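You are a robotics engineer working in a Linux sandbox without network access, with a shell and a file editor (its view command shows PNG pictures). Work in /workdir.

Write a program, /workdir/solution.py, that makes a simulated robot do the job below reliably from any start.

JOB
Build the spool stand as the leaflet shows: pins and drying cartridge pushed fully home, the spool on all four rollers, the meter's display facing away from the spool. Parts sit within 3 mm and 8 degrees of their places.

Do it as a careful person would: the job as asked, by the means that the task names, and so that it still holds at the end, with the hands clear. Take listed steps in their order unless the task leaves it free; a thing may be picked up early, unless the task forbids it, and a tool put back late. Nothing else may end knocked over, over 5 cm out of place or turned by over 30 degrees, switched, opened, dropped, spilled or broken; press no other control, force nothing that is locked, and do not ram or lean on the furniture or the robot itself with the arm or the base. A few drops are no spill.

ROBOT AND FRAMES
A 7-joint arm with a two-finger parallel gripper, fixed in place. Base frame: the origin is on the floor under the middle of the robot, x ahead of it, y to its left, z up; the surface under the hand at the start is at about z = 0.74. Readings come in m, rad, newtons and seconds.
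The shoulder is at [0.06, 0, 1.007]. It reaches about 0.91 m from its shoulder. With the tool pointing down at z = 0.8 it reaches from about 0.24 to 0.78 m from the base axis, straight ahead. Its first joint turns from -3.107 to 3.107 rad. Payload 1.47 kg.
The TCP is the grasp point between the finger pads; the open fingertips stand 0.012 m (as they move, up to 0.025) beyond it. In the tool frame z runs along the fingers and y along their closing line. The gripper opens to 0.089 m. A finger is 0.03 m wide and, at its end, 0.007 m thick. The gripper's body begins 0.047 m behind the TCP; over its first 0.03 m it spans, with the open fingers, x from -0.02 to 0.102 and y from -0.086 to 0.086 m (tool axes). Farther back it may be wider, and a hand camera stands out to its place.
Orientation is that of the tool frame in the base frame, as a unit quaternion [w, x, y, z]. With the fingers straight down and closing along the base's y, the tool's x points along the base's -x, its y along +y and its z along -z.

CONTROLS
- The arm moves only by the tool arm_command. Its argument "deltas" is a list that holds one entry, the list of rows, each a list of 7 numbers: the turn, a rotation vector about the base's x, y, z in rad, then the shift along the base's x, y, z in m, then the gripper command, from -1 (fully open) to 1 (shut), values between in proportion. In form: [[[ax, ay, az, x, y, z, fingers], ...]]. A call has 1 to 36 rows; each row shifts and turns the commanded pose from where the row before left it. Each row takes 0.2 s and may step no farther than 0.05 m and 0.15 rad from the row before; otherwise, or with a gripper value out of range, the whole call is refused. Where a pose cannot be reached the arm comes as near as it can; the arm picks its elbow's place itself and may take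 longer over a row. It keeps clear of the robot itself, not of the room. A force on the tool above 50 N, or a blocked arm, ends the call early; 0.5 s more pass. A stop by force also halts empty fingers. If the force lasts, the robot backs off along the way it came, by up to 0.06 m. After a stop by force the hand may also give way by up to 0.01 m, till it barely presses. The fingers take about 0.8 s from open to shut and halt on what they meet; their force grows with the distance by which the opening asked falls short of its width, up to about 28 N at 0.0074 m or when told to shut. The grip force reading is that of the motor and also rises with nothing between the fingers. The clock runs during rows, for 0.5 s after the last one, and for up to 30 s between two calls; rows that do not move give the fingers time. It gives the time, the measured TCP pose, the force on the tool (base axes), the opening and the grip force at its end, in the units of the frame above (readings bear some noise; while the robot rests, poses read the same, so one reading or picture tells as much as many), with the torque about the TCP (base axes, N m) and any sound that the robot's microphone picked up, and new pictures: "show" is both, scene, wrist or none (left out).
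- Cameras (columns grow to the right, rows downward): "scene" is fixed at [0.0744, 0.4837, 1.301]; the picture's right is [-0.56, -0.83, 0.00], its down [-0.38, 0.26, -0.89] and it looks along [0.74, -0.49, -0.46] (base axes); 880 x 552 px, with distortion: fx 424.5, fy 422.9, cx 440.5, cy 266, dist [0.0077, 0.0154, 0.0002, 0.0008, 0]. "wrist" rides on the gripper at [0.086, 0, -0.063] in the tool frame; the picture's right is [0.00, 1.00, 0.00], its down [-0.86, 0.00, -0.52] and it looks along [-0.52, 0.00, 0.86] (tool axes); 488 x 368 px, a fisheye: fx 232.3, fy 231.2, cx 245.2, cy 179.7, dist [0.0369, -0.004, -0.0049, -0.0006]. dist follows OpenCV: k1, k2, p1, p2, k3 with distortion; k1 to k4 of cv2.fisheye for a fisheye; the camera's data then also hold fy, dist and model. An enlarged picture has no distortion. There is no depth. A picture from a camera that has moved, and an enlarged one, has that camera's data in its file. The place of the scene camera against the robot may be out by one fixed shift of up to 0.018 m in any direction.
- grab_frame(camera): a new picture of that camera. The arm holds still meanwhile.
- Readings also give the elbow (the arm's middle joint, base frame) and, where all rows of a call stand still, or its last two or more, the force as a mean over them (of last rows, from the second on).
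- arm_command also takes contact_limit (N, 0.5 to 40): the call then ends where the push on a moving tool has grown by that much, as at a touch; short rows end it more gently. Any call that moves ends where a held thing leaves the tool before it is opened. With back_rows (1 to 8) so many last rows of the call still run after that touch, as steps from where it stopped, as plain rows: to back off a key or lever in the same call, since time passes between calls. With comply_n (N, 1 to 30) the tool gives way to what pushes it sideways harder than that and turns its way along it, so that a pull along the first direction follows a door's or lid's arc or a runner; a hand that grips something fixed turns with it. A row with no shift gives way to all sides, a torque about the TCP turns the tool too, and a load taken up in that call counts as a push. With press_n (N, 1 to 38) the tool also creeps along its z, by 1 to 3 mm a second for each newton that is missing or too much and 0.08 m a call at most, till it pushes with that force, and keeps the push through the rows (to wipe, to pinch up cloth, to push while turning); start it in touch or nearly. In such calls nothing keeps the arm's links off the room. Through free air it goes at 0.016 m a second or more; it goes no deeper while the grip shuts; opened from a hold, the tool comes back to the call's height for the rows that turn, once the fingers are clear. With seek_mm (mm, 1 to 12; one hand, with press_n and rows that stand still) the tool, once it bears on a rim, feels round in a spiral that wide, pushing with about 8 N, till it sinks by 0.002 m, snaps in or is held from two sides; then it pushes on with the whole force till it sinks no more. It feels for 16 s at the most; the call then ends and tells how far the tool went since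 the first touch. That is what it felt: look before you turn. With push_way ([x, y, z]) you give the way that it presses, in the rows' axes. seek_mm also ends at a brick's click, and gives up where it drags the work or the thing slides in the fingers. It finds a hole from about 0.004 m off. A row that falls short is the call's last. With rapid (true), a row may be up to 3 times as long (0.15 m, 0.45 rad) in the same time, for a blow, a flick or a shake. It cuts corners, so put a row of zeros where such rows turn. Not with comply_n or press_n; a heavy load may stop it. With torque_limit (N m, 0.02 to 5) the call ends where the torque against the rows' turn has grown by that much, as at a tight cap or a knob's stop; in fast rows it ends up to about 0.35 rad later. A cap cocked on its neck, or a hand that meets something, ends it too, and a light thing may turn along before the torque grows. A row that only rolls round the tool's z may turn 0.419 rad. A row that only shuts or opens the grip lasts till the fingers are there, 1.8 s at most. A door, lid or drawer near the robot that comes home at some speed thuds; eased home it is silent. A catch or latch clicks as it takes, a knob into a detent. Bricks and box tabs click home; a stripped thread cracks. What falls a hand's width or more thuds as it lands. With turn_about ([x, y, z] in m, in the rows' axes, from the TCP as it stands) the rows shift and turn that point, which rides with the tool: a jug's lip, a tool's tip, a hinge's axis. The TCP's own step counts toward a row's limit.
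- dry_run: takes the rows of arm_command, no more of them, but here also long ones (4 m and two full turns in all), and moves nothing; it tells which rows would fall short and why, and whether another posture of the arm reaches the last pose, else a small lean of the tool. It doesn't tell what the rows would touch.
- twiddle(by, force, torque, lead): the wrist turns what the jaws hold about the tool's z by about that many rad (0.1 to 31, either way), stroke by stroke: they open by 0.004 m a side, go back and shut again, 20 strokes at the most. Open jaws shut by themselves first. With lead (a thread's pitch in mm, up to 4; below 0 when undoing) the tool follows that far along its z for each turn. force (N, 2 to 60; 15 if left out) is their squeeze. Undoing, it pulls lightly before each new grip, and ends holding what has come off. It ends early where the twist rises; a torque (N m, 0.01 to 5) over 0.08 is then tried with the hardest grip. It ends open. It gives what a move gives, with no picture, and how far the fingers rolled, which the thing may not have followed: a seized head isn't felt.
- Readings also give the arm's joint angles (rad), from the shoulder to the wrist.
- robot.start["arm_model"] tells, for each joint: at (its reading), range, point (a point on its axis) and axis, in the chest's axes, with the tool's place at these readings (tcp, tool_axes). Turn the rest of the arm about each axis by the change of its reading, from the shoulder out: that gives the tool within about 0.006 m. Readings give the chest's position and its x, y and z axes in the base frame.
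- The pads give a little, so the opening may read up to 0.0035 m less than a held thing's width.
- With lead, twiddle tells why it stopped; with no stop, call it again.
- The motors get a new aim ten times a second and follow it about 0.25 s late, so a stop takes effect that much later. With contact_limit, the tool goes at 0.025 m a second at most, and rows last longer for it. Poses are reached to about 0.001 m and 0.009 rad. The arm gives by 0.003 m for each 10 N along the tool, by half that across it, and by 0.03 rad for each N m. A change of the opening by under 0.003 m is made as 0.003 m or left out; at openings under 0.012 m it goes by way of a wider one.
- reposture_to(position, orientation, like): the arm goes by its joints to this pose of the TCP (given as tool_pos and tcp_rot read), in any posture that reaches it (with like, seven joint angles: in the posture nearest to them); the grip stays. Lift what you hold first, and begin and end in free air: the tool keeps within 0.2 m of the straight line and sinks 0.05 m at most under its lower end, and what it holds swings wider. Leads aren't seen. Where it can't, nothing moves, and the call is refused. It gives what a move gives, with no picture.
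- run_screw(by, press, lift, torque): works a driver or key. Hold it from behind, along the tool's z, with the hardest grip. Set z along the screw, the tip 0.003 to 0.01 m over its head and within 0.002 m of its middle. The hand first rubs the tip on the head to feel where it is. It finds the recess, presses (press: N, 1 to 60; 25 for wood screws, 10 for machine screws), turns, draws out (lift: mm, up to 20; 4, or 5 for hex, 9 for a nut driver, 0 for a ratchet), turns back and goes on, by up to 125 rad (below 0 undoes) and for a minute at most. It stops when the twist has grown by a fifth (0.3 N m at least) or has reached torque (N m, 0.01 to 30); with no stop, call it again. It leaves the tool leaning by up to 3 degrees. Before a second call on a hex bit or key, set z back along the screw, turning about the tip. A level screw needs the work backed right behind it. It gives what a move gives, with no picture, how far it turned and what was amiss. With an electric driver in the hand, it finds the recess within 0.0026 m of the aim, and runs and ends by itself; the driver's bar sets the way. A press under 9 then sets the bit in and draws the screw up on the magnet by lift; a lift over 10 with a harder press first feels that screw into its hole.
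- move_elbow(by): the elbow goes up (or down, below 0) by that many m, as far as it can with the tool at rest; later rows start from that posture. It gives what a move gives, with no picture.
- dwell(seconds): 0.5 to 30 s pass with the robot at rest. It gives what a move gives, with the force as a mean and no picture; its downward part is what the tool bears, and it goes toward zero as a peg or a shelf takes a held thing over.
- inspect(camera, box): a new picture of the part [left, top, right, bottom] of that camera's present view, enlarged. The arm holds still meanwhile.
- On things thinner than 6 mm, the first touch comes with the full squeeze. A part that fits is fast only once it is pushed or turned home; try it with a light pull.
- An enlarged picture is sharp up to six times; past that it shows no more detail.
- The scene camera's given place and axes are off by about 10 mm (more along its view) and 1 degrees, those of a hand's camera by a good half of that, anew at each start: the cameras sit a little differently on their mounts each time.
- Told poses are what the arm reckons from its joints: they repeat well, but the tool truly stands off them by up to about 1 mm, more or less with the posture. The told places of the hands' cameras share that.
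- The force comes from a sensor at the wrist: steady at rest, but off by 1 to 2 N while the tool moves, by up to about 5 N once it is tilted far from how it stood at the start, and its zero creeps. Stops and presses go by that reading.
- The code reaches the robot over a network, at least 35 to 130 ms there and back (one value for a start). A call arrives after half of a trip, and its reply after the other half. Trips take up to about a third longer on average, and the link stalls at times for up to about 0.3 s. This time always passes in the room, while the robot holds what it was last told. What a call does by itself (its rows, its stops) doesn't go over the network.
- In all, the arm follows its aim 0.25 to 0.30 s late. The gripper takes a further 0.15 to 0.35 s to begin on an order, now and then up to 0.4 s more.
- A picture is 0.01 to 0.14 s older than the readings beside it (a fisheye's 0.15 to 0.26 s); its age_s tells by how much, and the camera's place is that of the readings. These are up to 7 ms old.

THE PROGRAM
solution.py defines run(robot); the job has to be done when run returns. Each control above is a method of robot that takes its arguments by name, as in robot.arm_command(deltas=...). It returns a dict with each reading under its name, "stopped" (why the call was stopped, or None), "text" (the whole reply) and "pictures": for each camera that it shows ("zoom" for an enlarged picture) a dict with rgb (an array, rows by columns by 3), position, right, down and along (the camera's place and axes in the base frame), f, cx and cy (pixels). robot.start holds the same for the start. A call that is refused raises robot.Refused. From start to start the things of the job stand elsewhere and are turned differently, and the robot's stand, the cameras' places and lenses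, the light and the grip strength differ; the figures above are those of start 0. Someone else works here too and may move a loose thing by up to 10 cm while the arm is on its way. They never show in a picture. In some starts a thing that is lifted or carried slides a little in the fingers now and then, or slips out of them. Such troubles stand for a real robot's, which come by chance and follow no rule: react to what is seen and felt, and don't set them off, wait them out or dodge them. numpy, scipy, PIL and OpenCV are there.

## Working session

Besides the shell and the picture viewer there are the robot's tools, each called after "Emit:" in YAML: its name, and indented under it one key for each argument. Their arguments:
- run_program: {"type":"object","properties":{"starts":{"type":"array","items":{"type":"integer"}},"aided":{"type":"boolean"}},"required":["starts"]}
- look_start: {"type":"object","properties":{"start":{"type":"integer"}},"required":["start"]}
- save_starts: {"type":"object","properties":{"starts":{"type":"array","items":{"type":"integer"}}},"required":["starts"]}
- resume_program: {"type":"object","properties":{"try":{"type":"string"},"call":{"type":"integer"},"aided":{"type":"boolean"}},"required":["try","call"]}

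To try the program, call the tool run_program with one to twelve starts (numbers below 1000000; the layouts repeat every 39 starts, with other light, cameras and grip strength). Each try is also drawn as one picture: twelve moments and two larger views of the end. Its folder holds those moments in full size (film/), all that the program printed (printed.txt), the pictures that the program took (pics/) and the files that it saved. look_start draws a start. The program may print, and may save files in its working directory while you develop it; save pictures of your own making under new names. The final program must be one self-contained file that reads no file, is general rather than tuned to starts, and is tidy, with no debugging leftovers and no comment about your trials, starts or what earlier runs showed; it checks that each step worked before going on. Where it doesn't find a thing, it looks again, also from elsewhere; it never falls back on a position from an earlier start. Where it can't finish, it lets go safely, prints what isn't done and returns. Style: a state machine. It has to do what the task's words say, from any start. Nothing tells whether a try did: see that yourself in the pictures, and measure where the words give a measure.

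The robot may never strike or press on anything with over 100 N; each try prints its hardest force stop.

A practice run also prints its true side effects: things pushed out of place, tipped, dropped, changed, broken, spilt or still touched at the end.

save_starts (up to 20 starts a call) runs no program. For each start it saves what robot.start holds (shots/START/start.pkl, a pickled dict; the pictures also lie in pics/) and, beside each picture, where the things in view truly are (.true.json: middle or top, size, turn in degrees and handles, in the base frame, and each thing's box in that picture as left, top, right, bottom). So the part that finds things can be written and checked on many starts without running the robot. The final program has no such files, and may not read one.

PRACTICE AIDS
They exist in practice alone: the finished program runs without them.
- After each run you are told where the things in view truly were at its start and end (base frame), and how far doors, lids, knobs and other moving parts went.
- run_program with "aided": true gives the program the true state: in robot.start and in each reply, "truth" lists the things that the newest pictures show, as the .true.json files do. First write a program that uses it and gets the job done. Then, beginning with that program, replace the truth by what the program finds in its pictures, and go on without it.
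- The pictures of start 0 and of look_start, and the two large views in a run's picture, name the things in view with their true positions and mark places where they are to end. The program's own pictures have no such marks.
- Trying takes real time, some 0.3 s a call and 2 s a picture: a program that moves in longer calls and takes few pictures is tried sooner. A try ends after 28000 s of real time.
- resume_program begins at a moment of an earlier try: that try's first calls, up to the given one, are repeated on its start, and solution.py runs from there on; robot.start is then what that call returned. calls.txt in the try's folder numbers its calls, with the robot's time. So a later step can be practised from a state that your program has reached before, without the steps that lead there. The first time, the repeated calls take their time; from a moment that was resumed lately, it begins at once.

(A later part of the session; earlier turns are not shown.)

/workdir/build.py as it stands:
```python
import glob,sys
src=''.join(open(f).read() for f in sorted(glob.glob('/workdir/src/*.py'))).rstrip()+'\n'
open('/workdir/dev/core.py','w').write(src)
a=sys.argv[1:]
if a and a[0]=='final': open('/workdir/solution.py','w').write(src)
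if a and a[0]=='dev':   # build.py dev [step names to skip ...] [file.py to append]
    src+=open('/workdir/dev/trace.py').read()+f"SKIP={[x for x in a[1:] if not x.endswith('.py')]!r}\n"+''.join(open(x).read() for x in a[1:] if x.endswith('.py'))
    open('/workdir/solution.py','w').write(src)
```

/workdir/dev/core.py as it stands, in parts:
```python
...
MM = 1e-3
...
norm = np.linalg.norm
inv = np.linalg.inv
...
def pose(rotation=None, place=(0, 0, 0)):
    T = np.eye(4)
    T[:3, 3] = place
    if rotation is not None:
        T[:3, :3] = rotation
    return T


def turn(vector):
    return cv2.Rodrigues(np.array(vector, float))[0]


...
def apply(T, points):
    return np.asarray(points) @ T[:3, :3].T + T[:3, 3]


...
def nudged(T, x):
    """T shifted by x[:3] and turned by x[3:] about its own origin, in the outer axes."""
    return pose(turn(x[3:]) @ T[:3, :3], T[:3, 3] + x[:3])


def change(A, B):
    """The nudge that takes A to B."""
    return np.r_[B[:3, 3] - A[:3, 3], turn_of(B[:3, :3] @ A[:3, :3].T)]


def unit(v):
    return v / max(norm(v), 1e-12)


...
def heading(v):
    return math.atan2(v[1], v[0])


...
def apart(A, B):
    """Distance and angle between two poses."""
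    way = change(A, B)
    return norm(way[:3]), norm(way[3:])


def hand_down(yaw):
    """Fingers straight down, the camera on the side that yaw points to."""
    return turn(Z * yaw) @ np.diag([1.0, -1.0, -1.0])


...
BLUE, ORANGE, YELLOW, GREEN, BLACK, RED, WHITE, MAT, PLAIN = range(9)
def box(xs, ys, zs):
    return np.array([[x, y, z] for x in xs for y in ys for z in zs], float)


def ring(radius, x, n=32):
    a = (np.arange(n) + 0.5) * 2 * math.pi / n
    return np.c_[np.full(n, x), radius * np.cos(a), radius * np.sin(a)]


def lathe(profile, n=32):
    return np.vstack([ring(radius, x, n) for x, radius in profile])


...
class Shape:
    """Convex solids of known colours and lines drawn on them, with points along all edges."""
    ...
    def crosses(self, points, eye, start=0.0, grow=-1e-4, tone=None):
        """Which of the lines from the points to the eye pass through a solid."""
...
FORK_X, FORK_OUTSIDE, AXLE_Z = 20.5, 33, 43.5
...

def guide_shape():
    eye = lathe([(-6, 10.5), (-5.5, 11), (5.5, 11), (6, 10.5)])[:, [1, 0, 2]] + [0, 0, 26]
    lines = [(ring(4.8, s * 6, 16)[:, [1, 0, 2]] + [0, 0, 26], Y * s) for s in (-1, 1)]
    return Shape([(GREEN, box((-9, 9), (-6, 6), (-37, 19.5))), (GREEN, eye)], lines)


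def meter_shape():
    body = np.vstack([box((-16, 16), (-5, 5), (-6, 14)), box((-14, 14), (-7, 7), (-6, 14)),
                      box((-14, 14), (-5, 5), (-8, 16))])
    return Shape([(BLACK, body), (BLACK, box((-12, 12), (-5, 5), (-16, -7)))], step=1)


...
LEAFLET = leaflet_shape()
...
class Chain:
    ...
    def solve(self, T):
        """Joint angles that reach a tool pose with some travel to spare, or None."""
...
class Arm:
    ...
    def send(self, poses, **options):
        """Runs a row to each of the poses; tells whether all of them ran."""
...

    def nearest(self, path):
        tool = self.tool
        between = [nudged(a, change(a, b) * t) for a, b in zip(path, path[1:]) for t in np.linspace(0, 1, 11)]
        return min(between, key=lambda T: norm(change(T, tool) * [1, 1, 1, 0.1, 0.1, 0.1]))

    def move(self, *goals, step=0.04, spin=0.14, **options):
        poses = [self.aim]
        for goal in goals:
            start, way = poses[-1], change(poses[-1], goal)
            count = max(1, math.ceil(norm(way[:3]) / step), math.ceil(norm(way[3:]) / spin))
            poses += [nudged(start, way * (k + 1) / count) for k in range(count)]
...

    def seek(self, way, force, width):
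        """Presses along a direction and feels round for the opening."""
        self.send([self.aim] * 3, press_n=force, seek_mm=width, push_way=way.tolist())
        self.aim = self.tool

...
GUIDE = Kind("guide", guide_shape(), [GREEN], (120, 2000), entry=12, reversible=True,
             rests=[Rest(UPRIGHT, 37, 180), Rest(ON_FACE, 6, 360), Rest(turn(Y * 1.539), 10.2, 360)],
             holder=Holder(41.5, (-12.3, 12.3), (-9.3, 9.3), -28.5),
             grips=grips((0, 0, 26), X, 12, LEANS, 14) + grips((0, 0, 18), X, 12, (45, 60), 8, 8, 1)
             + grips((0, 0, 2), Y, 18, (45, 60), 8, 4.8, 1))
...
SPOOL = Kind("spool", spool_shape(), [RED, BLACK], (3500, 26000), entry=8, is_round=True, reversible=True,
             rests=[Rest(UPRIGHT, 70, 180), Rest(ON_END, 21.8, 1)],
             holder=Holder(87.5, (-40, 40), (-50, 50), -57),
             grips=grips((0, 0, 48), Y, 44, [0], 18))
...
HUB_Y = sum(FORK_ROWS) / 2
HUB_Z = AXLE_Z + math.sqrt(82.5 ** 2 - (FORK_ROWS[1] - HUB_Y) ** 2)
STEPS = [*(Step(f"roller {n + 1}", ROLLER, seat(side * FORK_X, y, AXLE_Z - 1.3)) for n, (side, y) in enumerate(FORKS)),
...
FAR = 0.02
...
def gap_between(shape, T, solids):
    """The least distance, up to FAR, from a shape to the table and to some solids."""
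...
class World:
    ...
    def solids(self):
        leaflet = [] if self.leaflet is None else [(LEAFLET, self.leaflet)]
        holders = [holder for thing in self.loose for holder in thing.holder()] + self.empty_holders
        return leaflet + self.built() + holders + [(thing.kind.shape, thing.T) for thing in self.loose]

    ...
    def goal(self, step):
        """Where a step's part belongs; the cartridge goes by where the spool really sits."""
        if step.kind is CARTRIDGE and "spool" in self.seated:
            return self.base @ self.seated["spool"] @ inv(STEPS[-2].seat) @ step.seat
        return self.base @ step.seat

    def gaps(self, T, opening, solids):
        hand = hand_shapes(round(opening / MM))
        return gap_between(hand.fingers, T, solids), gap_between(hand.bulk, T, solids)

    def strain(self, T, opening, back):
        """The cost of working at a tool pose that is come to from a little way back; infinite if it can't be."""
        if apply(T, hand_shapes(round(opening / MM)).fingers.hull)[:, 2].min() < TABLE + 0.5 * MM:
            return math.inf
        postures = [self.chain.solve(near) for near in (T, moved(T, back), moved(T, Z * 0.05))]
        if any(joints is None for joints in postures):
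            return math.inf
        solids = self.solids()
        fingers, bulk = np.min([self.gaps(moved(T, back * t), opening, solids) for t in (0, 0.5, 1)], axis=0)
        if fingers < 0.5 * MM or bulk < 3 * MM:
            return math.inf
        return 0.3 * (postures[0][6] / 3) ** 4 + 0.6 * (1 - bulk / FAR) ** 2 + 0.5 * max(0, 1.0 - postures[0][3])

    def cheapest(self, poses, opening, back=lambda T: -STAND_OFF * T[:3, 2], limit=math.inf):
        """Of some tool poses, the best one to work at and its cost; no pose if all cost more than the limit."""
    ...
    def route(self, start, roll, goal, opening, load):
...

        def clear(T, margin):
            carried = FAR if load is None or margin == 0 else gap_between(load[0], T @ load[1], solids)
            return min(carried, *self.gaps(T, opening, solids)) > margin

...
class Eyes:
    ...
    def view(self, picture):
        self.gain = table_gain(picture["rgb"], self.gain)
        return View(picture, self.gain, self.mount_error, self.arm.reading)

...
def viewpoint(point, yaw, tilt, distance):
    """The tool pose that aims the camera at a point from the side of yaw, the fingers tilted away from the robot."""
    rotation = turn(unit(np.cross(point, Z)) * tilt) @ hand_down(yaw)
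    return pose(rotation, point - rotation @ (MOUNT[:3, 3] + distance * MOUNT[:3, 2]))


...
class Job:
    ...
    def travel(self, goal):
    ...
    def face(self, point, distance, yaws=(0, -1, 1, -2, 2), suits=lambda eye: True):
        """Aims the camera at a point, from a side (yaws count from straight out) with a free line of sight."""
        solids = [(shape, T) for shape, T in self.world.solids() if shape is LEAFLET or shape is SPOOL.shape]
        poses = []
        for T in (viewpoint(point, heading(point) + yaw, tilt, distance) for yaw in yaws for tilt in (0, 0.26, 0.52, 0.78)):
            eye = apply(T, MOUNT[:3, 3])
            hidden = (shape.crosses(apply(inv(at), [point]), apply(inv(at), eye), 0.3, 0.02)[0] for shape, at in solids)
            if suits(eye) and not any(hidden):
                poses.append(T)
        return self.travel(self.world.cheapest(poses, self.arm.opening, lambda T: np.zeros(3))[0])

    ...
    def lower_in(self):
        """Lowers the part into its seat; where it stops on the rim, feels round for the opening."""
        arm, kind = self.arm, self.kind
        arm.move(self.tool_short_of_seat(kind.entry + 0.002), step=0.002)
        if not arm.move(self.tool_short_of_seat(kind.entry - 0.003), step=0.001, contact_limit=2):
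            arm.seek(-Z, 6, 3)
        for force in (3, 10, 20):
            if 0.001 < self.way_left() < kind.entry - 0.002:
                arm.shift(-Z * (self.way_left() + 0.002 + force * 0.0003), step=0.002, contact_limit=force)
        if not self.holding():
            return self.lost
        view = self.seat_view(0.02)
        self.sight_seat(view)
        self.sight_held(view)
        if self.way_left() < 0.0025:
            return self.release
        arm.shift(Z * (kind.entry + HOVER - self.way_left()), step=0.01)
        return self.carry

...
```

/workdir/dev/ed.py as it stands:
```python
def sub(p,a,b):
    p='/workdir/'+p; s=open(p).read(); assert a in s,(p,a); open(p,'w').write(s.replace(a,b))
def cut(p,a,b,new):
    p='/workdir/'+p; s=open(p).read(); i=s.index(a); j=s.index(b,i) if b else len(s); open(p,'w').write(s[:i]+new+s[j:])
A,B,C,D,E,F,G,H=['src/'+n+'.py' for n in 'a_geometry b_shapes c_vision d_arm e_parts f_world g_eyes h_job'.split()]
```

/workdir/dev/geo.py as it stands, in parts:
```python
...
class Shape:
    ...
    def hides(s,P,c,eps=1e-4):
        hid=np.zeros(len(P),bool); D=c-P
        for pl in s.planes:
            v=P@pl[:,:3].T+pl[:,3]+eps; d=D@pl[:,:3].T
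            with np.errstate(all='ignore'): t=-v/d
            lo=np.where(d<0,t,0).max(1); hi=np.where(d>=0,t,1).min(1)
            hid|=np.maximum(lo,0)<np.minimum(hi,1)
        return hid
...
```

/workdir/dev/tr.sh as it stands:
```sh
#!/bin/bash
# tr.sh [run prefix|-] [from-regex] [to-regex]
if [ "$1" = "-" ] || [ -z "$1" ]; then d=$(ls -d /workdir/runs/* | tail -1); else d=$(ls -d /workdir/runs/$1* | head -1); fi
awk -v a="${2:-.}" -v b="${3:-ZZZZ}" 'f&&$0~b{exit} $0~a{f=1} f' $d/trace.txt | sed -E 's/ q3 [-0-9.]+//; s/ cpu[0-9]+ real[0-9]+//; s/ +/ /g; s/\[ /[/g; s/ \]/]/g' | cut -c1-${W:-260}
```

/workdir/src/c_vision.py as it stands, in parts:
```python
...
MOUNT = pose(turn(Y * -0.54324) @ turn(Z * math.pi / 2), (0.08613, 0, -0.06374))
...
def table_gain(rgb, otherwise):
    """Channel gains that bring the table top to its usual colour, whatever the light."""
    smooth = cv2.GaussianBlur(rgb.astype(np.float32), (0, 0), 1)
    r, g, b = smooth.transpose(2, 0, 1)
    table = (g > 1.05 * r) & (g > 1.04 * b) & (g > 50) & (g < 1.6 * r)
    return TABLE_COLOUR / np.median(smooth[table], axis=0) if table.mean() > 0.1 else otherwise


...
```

```bash
cd /workdir && PYTHONPATH=dev python3 - <<'E'
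from ed import *
cut(B,"def guide_shape","def meter_shape",'''def guide_shape():
    eye = lathe([(-5.5, 10.5), (-5, 11), (5, 11), (5.5, 10.5)])[:, [1, 0, 2]] + [0, 0, 26]
    lines = [(ring(4, s * 5.5, 16)[:, [1, 0, 2]] + [0, 0, 26], Y * s) for s in (-1, 1)]
    return Shape([(GREEN, box((-9, 9), (-6, 6), (-37, 20))), (GREEN, eye)], lines)


''')
sub(G,'''        self.gain = table_gain(picture["rgb"], self.gain)
''','''        """The colour cast is taken from wide pictures only, as glare pales the table in close ones."""
        gain = table_gain(picture["rgb"], self.gain)
        self.gain = gain if picture.get("model") == "fisheye" else self.gain * gain[1] / self.gain[1]
''')
sub(E,"HUB_Z = AXLE_Z + math","HUB_Z = AXLE_Z - 1 + math")
cut(F,"        def clear(T, margin):",None,'''        def clear(T, margin, laden):
            carried = gap_between(load[0], T @ load[1], solids) if load and laden else FAR
            return min(carried, *self.gaps(T, opening, solids)) > margin

        def over(T, height):
            places = [np.r_[T[:2, 3] - pull * unit(T[:2, 3]), height] for pull in (0, 0.03, 0.06, 0.1, 0.15)]
            reached = (p for p in places if norm(p - T[:3, 3]) < 0.01 or self.chain.solve(pose(T[:3, :3], p)) is not None)
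            return next(reached, places[2])

        lowest = max(start[2, 3], goal[2, 3])
        for height in np.arange(lowest, max(lowest, 1.12) + 0.01, 0.025):
            a, b = over(start, height), over(goal, height)
            count = 1 + int(max(norm(b - a) / 0.035, (abs(spin) + norm(rest)) / 0.135))
            across = []
            for t in np.linspace(0, 1, count + 1):
                place = a + t * (b - a)
                place[:2] *= max(1.0, min(0.32, norm(a[:2]), norm(b[:2])) / norm(place[:2]))
                across.append(pose(turn(Z * spin * t) @ start[:3, :3] @ turn(rest * t), place))
            if (all(clear(T, 0.015, True) for T in across)
                    and all(clear(T, 0, norm((T - start)[:2, 3]) > MM) for T in between(start, across[0], 0.02))
                    and all(clear(T, 0, True) for T in between(across[-1], goal, 0.02))):
                return across + [goal]
        return None


''')
sub(A,'''def hand_down(yaw):''','''def between(A, B, step, spin=0.14):
    """Evenly spaced poses from just after A up to B."""
    way = change(A, B)
    count = max(1, math.ceil(norm(way[:3]) / step), math.ceil(norm(way[3:]) / spin))
    return [nudged(A, way * (k + 1) / count) for k in range(count)]


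def hand_down(yaw):''')
cut(D,"    def nearest(self","    def seek",'''    def nearest(self, path):
        tool = self.tool
        poses = path[:1] + [T for a, b in zip(path, path[1:]) for T in between(a, b, apart(a, b)[0] / 10 + 1e-5, 0.01)]
        return min(poses, key=lambda T: norm(change(T, tool) * [1, 1, 1, 0.1, 0.1, 0.1]))

    def move(self, *goals, step=0.04, **options):
        poses = [T for a, b in zip((self.aim, *goals), goals) for T in between(a, b, step)]
        return self.send(poses + poses[-1:], **options)

''')
sub(F,'''    def gaps(self, T, opening, solids):''','''    def hides(self, point, eye):
        """Whether something tall stands in or near a line of sight."""
        return any(shape.crosses(apply(inv(T), [point]), apply(inv(T), eye), 0.3, 0.015)[0]
                   for shape, T in self.solids() if shape in (LEAFLET, SPOOL.shape, GUIDE.shape))

    def gaps(self, T, opening, solids):''')
sub(F,'''        return 0.3 * (postures[0][6] / 3) ** 4 + 0.6 * (1 - bulk / FAR) ** 2 + 0.5 * max(0, 1.0 - postures[0][3])
''','''        twisted, stretched = (postures[0][6] / 3) ** 4, max(0, 1.0 - postures[0][3])
        blind = self.hides(apply(T, Z * 0.025), apply(T, MOUNT[:3, 3]))
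        return 0.3 * twisted + 0.5 * stretched + 0.6 * (1 - bulk / FAR) ** 2 + 0.6 * blind
''')
cut(H,"        solids = [(shape, T) for shape, T in self.world.solids() if shape is LEAFLET","        return self.travel(self.world.cheapest(poses",'''        poses = [viewpoint(point, heading(point) + yaw, tilt, distance) for yaw in yaws for tilt in (0, 0.26, 0.52, 0.78)]
        poses = [T for T in poses if suits(eye := apply(T, MOUNT[:3, 3])) and not self.world.hides(point, eye)]
''')
sub(H,"step=0.001, contact_limit=2):","step=0.001, contact_limit=5):")
E
python3 build.py dev && python3 -c "import solution"
```

```text
(no output)
```

Emit:
run_program:
  starts: [0]

```text
start 0: the program ran to its end; ended at 728 s after 384 calls; force stops 0; side effects: ss dryer is still touched; picture: runs/021_start0/film.png
truly, at the start (base frame, m): roller stand base middle [0.468, -0.073, 0.766], turned -93.0 degrees; orange roller middle [0.33, 0.058, 0.764], turned 1.0 degrees; yellow axle pin middle [0.329, 0.127, 0.764], turned 91.0 degrees; orange roller middle [0.386, 0.058, 0.764], turned 1.0 degrees; yellow axle pin middle [0.385, 0.127, 0.764], turned 91.0 degrees; orange roller middle [0.331, -0.196, 0.764], turned 2.0 degrees; yellow axle pin middle [0.333, -0.265, 0.764], turned 92.0 degrees; orange roller middle [0.387, -0.194, 0.764], turned 2.0 degrees; yellow axle pin middle [0.389, -0.263, 0.764], turned 92.0 degrees; small red spool middle [0.6, 0.188, 0.828], turned -91.0 degrees; white drying cartridge middle [0.505, -0.227, 0.776], turned 73.0 degrees; green filament guide middle [0.441, -0.385, 0.782], turned -79.0 degrees; damp meter middle [0.6, -0.402, 0.756], turned -148.0 degrees; roller holder middle [0.358, 0.098, 0.751],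 turned -89.0 degrees; cartridge rest middle [0.506, -0.223, 0.748], turned -107.0 degrees; spool chock middle [0.6, 0.188, 0.756], turned -88.0 degrees
truly, at the end (base frame, m): roller stand base middle [0.464, -0.08, 0.766], turned -97.0 degrees; orange roller middle [0.531, -0.068, 0.783], turned -7.0 degrees; yellow axle pin middle [0.531, -0.061, 0.784], turned -7.0 degrees; orange roller middle [0.451, -0.058, 0.783], turned 173.0 degrees; yellow axle pin middle [0.452, -0.051, 0.784], turned -7.0 degrees; orange roller middle [0.526, -0.108, 0.783], turned -7.0 degrees; yellow axle pin middle [0.525, -0.115, 0.784], turned 173.0 degrees; orange roller middle [0.446, -0.098, 0.783], turned -7.0 degrees; yellow axle pin middle [0.445, -0.105, 0.784], turned -7.0 degrees; small red spool middle [0.488, -0.083, 0.855], turned -123.0 degrees; white drying cartridge middle [0.482, -0.141, 0.959], turned -85.0 degrees; green filament guide middle [0.391, -0.041, 0.789], turned -97.0 degrees; damp meter middle [0.383, -0.099, 0.768], turned -97.0 degrees; cartridge rest middle [0.506, -0.223, 0.748], turned -107.0 degrees; roller holder middle [0.36, -0.235, 0.751], turned -88.0 degrees; guide holder middle [0.412, -0.391, 0.746], turned -79.0 degrees
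Fitted: roller 1, 0.1 mm and 0.1 degrees off.
Fitted: roller 2, 0.4 mm and 0.2 degrees off.
The roller slipped out of the fingers.
Fitted: roller 3, 0.6 mm and 0.1 degrees off.
Fitted: roller 4, 0.5 mm and 0.1 degrees off.
Fitted: pin 1, 1.2 mm and 0.1 degrees off.
Fitted: pin 2, 1.0 mm and 0.1 degrees off.
Fitted: pin 3, 1.3 mm and 0.0 degrees off.
Fitted: pin 4, 0.9 mm and 0.1 degrees off.
Fitted: guide, 0.3 mm and 0.0 degrees off.
Fitted: meter, 0.8 mm and 0.3 degrees off.
Fitted: spool, 0.4 mm and 0.0 degrees off.
Not done: cartridge.
```

```bash
cd /workdir && W=200 dev/tr.sh - "reach cartridge" | head -80;  dev/tr.sh | grep -E "STOP|== carry" | cut -c1-120
```

```text
== reach cartridge c373
 c374 t702 1 [489.5 -83.2 958.2] e [0.3 0.1 0.2] 4 F [-0.5, -0.1, -0.8] w34.0 q7 -0.1 
 c375 t706 17 [491.3 -276.7 983.1] e [0.5 0.1 0.1] 3 F [-0.3, 0.5, -0.4] w33.6 q7 1.1 
 c376 t712 5 [490.6 -276.5 837.8] e [-0.2 0.3 0.] 3 F [-0.5, 0.4, -0.1] w33.6 q7 0.9 
 #225 refit cartridge [504.7 -227.8 775.7] [0. -0. 73.5] d [-0.5 0.6 -0.2 0. -0. 70.1] m0.56 s0.85 c0.46 seen0.73 = 1.08
== grasp cartridge c377
 c378 t716 5 [494.7 -263.3 789.6] e [0.7 0.5 0.4] 3 F [-0.6, 0.5, -0.4] w33.6 q7 0.9 
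 c379 t717 1 [493.9 -264. 789.5] e [-0.1 -0.2 0.3] 2 F [-0.8, 0.2, -0.2] w24.0 q7 0.9 
 c380 t719 6 [494. -263.6 829.3] e [-0. 0.2 0.1] 2 F [-0.5, 0.4, -0.8] w24.0 q7 1.0 
== carry cartridge c380 held [-32.7 0. 22.8] [-180. -15. -180.]
 c381 t721 9 [478. -178.5 993.3] e [0.4 0.6 0.3] 5 F [-0.3, 0.7, -1.1] w23.6 q7 1.1 
 c382 t726 4 [477.2 -178.6 892.9] e [-0.4 0.5 -0.1] 3 F [-0.6, 0.5, -0.8] w23.6 q7 1.0 
 #226 sight_held cartridge [481.5 -141.2 879.1] [-0.1 -0.2 83.5] d [0. 0.1 -0.3 0.3 -0. 0.1] m0.56 s0.48 c0.04 seen0.56 = 0.50
 #227 sight_held cartridge [482. -137.6 874.9] [-0.1 15.2 83.8] d [0.5 3.7 -4.6 10.9 -1.3 5.5] m0.67 s0.72 c0.12 seen0.56 = 0.78
== set_down cartridge c383 held [-32.7 0. 22.8] [-180. -15. -180.]
== give_up cartridge c383 held [-32.7 0. 22.8] [-180. -15. -180.]
== park cartridge c383 held [-32.7 0. 22.8] [-180. -15. -180.]
 c384 t728 3 [477.5 -179. 973.6] e [-0.1 0.1 0.6] 3 F [-0.4, 0.2, -0.9] w23.6 q7 1.1 
== carry roller 1 c58 held [0. 0. 16.9] [180. 0. 0.]
 c65 t177 14 [454.2 -52.1 799.1] e [-0.1 -0.2 0.] 6 F [-0.4, 0.2, 0.1] w29.5 q7 1.5 STOP
== carry roller 2 c76 held [-0. -0. 16.9] [-180. -0. -180.]
 c83 t205 14 [452.2 -92.9 798.4] e [0.1 -0.2 0.1] 6 F [-1.0, 0.4, 0.3] w29.5 q7 1.4 STOP
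== carry roller 3 c94 held [0. -0. 16.9] [-180. 0. 0.]
 c95 t228 26 [474.4 -22.5 848.2] e [0. -0.1 -0.4] 7 F [-0.7, 0.3, -0.8] w0.0 q7 0.6 STOP stopped in row 18: the held thi
== carry roller 3 c95 held [0. -0. 16.9] [-180. 0. 0.]
== carry roller 3 c114 held [-0. 0. 16.9] [180. 0. 180.]
 c121 t285 14 [534.3 -57. 799.] e [0.2 -0.2 0.1] 8 F [-0.9, -0.1, 0.0] w29.5 q7 1.5 STOP
== carry roller 4 c132 held [0. 0. 16.9] [-180. -0. -180.]
 c139 t314 14 [532. -97.6 799.2] e [0.1 -0.3 -0.] 4 F [-0.7, 0.1, 0.1] w29.5 q7 1.3 STOP
== carry pin 1 c150 held [-24. -0. 19.3] [-180. -0. 180.]
== carry pin 2 c172 held [-24. 0. 19.3] [-180. 0. 180.]
== carry pin 3 c194 held [-24. 0. 19.3] [-180. 0. 180.]
== carry pin 3 c203 held [-23.9 0. 19.5] [180. 0.2 179.8]
== carry pin 4 c224 held [-24. 0. 19.3] [-180. 0. -180.]
== carry guide c247 held [-0. 0. 37.2] [-180. 0. -180.]
 c253 t476 6 [393.3 -41.5 837.4] e [0.1 -0.5 0.] 7 F [-0.3, 0.0, -0.5] w12.0 q7 1.7 STOP
== carry meter c287 held [-0. 0. 23.2] [180. 0. 0.]
== carry meter c296 held [-0.7 -0.1 23.6] [179.9 -0.3 -0.2]
== carry meter c304 held [-0.7 -0.1 23.6] [179.9 -0.3 -0.3]
== carry meter c312 held [-0.7 -0.1 23.6] [179.9 -0.2 -0.3]
== carry meter c320 held [-0.6 -0.1 23.6] [179.9 -0.2 -0.3]
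== carry meter c328 held [-0.6 -0.1 23.6] [179.9 -0.2 -0.3]
== carry meter c336 held [-0.6 -0.1 23.5] [179.9 -0.2 -0.3]
== carry meter c344 held [-0.6 -0.1 23.5] [179.9 -0.2 -0.3]
 c350 t662 7 [384.7 -99.8 797.4] e [0.5 -0.2 0.] 2 F [-0.4, 0.2, -0.1] w13.9 q7 1.4 STOP
 c351 t666 3 [383.8 -98.9 790.5] e [-0.4 0.7 -6.9] 3 F [0.2, -0.3, 0.2] w13.9 q7 1.4 STOP the tool went since the first 
== carry spool c362 held [0. 0. 53.7] [-180. -0. -90.]
 c369 t695 5 [489.5 -83.7 908.] e [0.3 -0.4 0.] 3 F [-0.7, 0.0, -3.2] w43.9 q7 -0.1 STOP
== carry cartridge c380 held [-32.7 0. 22.8] [-180. -15. -180.]
```

```bash
cd /workdir; wc -l src/*.py; ls; ls dev
```

```text
  101 src/a_geometry.py
  205 src/b_shapes.py
  302 src/c_vision.py
  131 src/d_arm.py
   98 src/e_parts.py
  161 src/f_world.py
  165 src/g_eyes.py
  378 src/h_job.py
 1541 total
build.py
dev
pics
runs
shots
solution.py
src
start0
__pycache__
a.png
b.png
colstat.py
core.py
ed.py
ex.py
fitdims.py
geo.py
ims.py
lib.py
mont.py
parts.py
resume.py
rv.py
s1.pkl
s2.pkl
s3.pkl
s4.pkl
sheet.py
sheet0.png
sheet1.png
sheet2.png
sheet3.png
t1.py
t10.py
t2.py
t3.py
t4.py
t5.py
t6.py
t7.py
t8.py
t9.py
tr.sh
trace.py
viz.py
```

```bash
cd /workdir; cat src/a_geometry.py src/b_shapes.py
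```

```text
"""Builds the spool stand of the leaflet: rollers, pins, guide, meter, spool, cartridge."""
import functools
import math
from collections import Counter, namedtuple

import cv2
import numpy as np
from scipy.optimize import least_squares
from scipy.spatial import ConvexHull
from scipy.spatial.transform import Rotation

MM = 1e-3
TABLE = 0.74
X, Y, Z = np.eye(3)
norm = np.linalg.norm
inv = np.linalg.inv


# ---------------------------------------------------------------- poses

def pose(rotation=None, place=(0, 0, 0)):
    T = np.eye(4)
    T[:3, 3] = place
    if rotation is not None:
        T[:3, :3] = rotation
    return T


def turn(vector):
    return cv2.Rodrigues(np.array(vector, float))[0]


def turn_of(rotation):
    return Rotation.from_matrix(rotation).as_rotvec()


def twist(x):
    return pose(turn(x[3:]), x[:3])


def level(place, yaw=0.0):
    return pose(turn(Z * yaw), place)


def apply(T, points):
    return np.asarray(points) @ T[:3, :3].T + T[:3, 3]


def moved(T, shift):
    return pose(T[:3, :3], T[:3, 3] + shift)


def nudged(T, x):
    """T shifted by x[:3] and turned by x[3:] about its own origin, in the outer axes."""
    return pose(turn(x[3:]) @ T[:3, :3], T[:3, 3] + x[:3])


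def change(A, B):
    """The nudge that takes A to B."""
    return np.r_[B[:3, 3] - A[:3, 3], turn_of(B[:3, :3] @ A[:3, :3].T)]


def unit(v):
    return v / max(norm(v), 1e-12)


def angle(a, b):
    return math.acos(np.clip(unit(a) @ unit(b), -1, 1))


def wrap(a):
    return (a + math.pi) % (2 * math.pi) - math.pi


def heading(v):
    return math.atan2(v[1], v[0])


def swing(a, b):
    """The smallest rotation that takes direction a to direction b."""
    return turn(unit(np.cross(a, b)) * angle(a, b))


def apart(A, B):
    """Distance and angle between two poses."""
    way = change(A, B)
    return norm(way[:3]), norm(way[3:])


def between(A, B, step, spin=0.14):
    """Evenly spaced poses from just after A up to B."""
    way = change(A, B)
    count = max(1, math.ceil(norm(way[:3]) / step), math.ceil(norm(way[3:]) / spin))
    return [nudged(A, way * (k + 1) / count) for k in range(count)]


def hand_down(yaw):
    """Fingers straight down, the camera on the side that yaw points to."""
    return turn(Z * yaw) @ np.diag([1.0, -1.0, -1.0])


# ---------------------------------------------------------------- shapes (drawn in mm)

BLUE, ORANGE, YELLOW, GREEN, BLACK, RED, WHITE, MAT, PLAIN = range(9)


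def box(xs, ys, zs):
    return np.array([[x, y, z] for x in xs for y in ys for z in zs], float)


def ring(radius, x, n=32):
    a = (np.arange(n) + 0.5) * 2 * math.pi / n
    return np.c_[np.full(n, x), radius * np.cos(a), radius * np.sin(a)]


def lathe(profile, n=32):
    return np.vstack([ring(radius, x, n) for x, radius in profile])


def rounded(width, length, radius, z, n=4):
    return np.array([[sx * (width / 2 - radius) + radius * math.cos(a),
                      sy * (length / 2 - radius) + radius * math.sin(a), z]
                     for k, (sx, sy) in enumerate([(1, 1), (-1, 1), (-1, -1), (1, -1)])
                     for a in np.linspace(k, k + 1, n + 1) * math.pi / 2])


def rectangle(a, b, z):
    return np.array([[-a, -b, z], [a, -b, z], [a, b, z], [-a, b, z]], float)


class Shape:
    """Convex solids of known colours and lines drawn on them, with points along all edges."""

    def __init__(self, solids, lines=(), step=1.5):
        self.tones, self.planes, self.corners = [], [], []
        edges = []
        for tone, points in solids:
            hull = ConvexHull(points)
            normals = hull.equations[:, :3]
            self.tones.append(tone)
            self.planes.append(np.unique(np.round(hull.equations, 5), axis=0) * [1, 1, 1, MM])
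            self.corners.append(points[hull.vertices] * MM)
            for i, neighbours in enumerate(hull.neighbors):
                for k, j in enumerate(neighbours):
                    bend = normals[i] @ normals[j]
                    if j > i and bend < 0.99999:
                        a, b = points[np.delete(hull.simplices[i], k)]
                        edges.append((a, b, normals[i], normals[j], bend < 0.85, tone))
        for points, normal in lines:
            edges += [(a, b, normal, normal, True, PLAIN) for a, b in zip(points, np.roll(points, -1, 0))]
        a, b, side0, side1, sharp, tone = map(np.array, zip(*edges))
        length = norm(b - a, axis=1)
        count = np.maximum(1, np.round(length / step)).astype(int)
        e = np.repeat(np.arange(len(count)), count)
        share = (np.concatenate([np.arange(n) for n in count]) + 0.5) / count[e]
        self.points = (a[e] + (b - a)[e] * share[:, None]) * MM
        self.along = ((b - a) / length[:, None])[e]
        self.side0, self.side1, self.sharp, self.tone = side0[e], side1[e], sharp[e], tone[e]
        self.length = (length / count)[e] * MM
        self.hull = np.vstack(self.corners)
        self.middle = (self.hull.min(0) + self.hull.max(0)) / 2
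        self.radius = norm(self.hull - self.middle, axis=1).max()
        self.sparse = self.points[np.unique(np.round(self.points / (2.5 * step * MM)), axis=0, return_index=True)[1]]
        centres = [c.mean(0) for c in self.corners]
        self.balls = [(m, norm(c - m, axis=1).max()) for c, m in zip(self.corners, centres)]

    def crosses(self, points, eye, start=0.0, grow=-1e-4, tone=None):
        """Which of the lines from the points to the eye pass through a solid."""
        ray = eye - points
        hit = np.zeros(len(points), bool)
        for planes, own, (centre, radius) in zip(self.planes, self.tones, self.balls):
            if tone is not None and own != tone:
                continue
            near = norm(np.cross(centre - points, ray), axis=1) < (radius + 2 * abs(grow)) * norm(ray, axis=1)
            i = np.flatnonzero(near & ~hit)
            rate = ray[i] @ planes[:, :3].T
            rate[rate == 0] = 1e-12
            t = (grow - points[i] @ planes[:, :3].T - planes[:, 3]) / rate
            hit[i] = np.where(rate < 0, t, start).max(1, initial=start) < np.where(rate > 0, t, 1).min(1, initial=1)
        return hit

    def gaps(self, points, cap):
        """How far each point lies outside the solids, up to cap; below zero inside."""
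        gap = np.full(len(points), cap)
        for planes, (centre, radius) in zip(self.planes, self.balls):
            i = np.flatnonzero(norm(points - centre, axis=1) < radius + cap)
            if len(i):
                gap[i] = np.minimum(gap[i], (points[i] @ planes[:, :3].T + planes[:, 3]).max(1))
        return gap


FORK_ROWS = (-15, 65)
FORK_X, FORK_OUTSIDE, AXLE_Z = 20.5, 33, 43.5
PLATE_Z = 11.5
GUIDE_SOCKET, METER_SOCKET = (-30, -77), (28, -77)


def base_shape():
    plate = [rounded(118, 198, 11, PLATE_Z), rounded(120, 200, 12, PLATE_Z - 1), rounded(120, 200, 12, 3.5)]
    solids, lines = [np.vstack(plate)], []
    for y in FORK_ROWS:
        for s in (-1, 1):
            solids.append(box((s * 13.9, s * 27.1), (y - 10.5, y + 10.5), (PLATE_Z, 30.8)))
            for a, b in ((9, 13.9), (27.1, FORK_OUTSIDE)):
                eye = [(s * a, 7.9), (s * (a + 0.6), 8.5), (s * (b - 0.6), 8.5), (s * b, 7.9)]
                solids.append(lathe(eye, 24) + [0, y, AXLE_Z])
                solids.append(np.vstack([box((s * a, s * b), (y - 11, y + 11), (PLATE_Z,)),
                                         box((s * a, s * b), (y - 6.5, y + 6.5), (38,))]))
                lines += [(ring(4.8, s * x, 16) + [0, y, AXLE_Z], X * s * way) for x, way in ((a, -1), (b, 1))]
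    for (x, y), a, b, z in ((METER_SOCKET, 15.3, 8.3, 19.5), (GUIDE_SOCKET, 12.3, 9.3, 23.5)):
        solids.append(box((x - a, x + a), (y - b, y + b), (PLATE_Z, z)))
        lines.append((rectangle(a - 2.05, b - 2.05, z) + [x, y, 0], Z))
    return Shape([(BLUE, s) for s in solids], lines)


def roller_shape():
    solids = [lathe([(s * 6, 15), (s * 4.8, 15), (s * 3, 12.5)]) for s in (-1, 1)]
    solids.append(lathe([(-3.5, 12.5), (3.5, 12.5)]))
    lines = [(ring(radius, s * 6), X * s) for s in (-1, 1) for radius in (11, 6)]
    return Shape([(ORANGE, s) for s in solids], lines, 1)


def pin_shape():
    return Shape([(YELLOW, lathe([(-19, 7), (-18, 8), (-6.5, 8), (-6, 7.5)])),
                  (PLAIN, lathe([(-7, 3.95), (17, 3.95), (19, 1.95)]))], step=1)


def guide_shape():
    eye = lathe([(-5.5, 10.5), (-5, 11), (5, 11), (5.5, 10.5)])[:, [1, 0, 2]] + [0, 0, 26]
    lines = [(ring(4, s * 5.5, 16)[:, [1, 0, 2]] + [0, 0, 26], Y * s) for s in (-1, 1)]
    return Shape([(GREEN, box((-9, 9), (-6, 6), (-37, 20))), (GREEN, eye)], lines)


def meter_shape():
    body = np.vstack([box((-16, 16), (-5, 5), (-6, 14)), box((-14, 14), (-7, 7), (-6, 14)),
                      box((-14, 14), (-5, 5), (-8, 16))])
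    return Shape([(BLACK, body), (BLACK, box((-12, 12), (-5, 5), (-16, -7)))], step=1)


def spool_shape():
    flanges = [(BLACK, lathe([(s * 21.8, 70), (s * 19.6, 70)], 48)) for s in (-1, 1)]
    lines = [(ring(26.2, s * 21.8), X * s) for s in (-1, 1)]
    return Shape(flanges + [(RED, lathe([(-20.5, 60), (20.5, 60)], 48))], lines, 3)


def cartridge_shape():
    return Shape([(WHITE, lathe([(-29.5, 11), (-12.5, 11)])), (WHITE, lathe([(-13.5, 29), (-10.5, 29)])),
                  (WHITE, lathe([(-11.5, 25), (26.5, 25), (29.5, 22)]))])


def tip_depth(opening):
    """How far the fingertips stand beyond the TCP: they swing on 55 mm links."""
    return math.sqrt(0.055 ** 2 - (opening / 2 - 0.00894) ** 2) - 0.02974


def finger_solids(opening):
    y, z = opening / 2 / MM, tip_depth(opening) / MM
    solids = []
    for s in (-1, 1):
        for half, inner, outer, end in ((15, 0, 2.2, -0.5), (16, 2, 6.5, 0.4)):
            outline = rounded(2 * half, 39, 3, 0, 3)[:, [0, 2, 1]] + [0, 0, z + end - 19.5]
            solids.append(np.vstack([outline + [0, s * (y + d), 0] for d in (inner, outer)]))
        solids.append(np.vstack([box((-8, 8), (s * (y + 6), s * (y + 12.5)), (z - 39, z - 11)),
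                                 box((-4, 4), (s * (y + 6), s * (y + 12.5)), (z - 6,))]))
    return solids


def body_solids(opening):
    y, z = opening / 2 / MM, tip_depth(opening) / MM
    solids = [np.vstack([box((-21, 21), (-46, 46), (-47,)), box((-24, 24), (-52, 52), (-53,)),
                         box((-38, 38), (-52, 52), (-150,))])]
    for s in (-1, 1):
        solids.append(np.vstack([box((-15, 15), (s * (y + 3), s * (y + 18)), (z - 35, z - 48)),
                                 box((-15, 15), (s * (y / 2 + 10), s * (y + 42)), (z - 62,))]))
        solids.append(box((-8, 8), (s * 30, s * (y / 1.6 + 59)), (z - 60, z - 100)))
    return solids


def wrist_solids():
    camera = np.vstack([box((68,), (-22, 22), (-70,)), box((102,), (-22, 22), (-50,)),
                        box((90,), (-22, 22), (-108,)), box((124,), (-22, 22), (-88,))])
    stalk = np.vstack([box((20,), (-12, 12), (-105, -145)), box((95,), (-12, 12), (-75, -110))])
    wrist = lathe([(-150, 52), (-190, 125), (-300, 125)], 12)[:, [1, 2, 0]]
    return [camera, stalk, box((-58, -20), (-28, 28), (-82, -130)), wrist]


Hand = namedtuple("Hand", "seen fingers bulk")


@functools.lru_cache(None)
def hand_shapes(millimetres):
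    """The hand at an opening: what its camera sees of it, its fingers, and all that lies behind them."""
    fingers, body = finger_solids(millimetres * MM), body_solids(millimetres * MM)
    return Hand(*(Shape([(BLACK, solid) for solid in solids], step=step)
                  for solids, step in ((fingers + body, 5), (fingers, 1.2), (body + wrist_solids(), 4))))


def leaflet_shape():
    """The room that the leaflet takes up behind the middle of its lower edge."""
    return Shape([(WHITE, np.vstack([box((-235, 235), (-8, 200), (0,)), box((-235, 235), (140, 200), (270,))]))], step=6)


BASE = base_shape()
LEAFLET = leaflet_shape()
```

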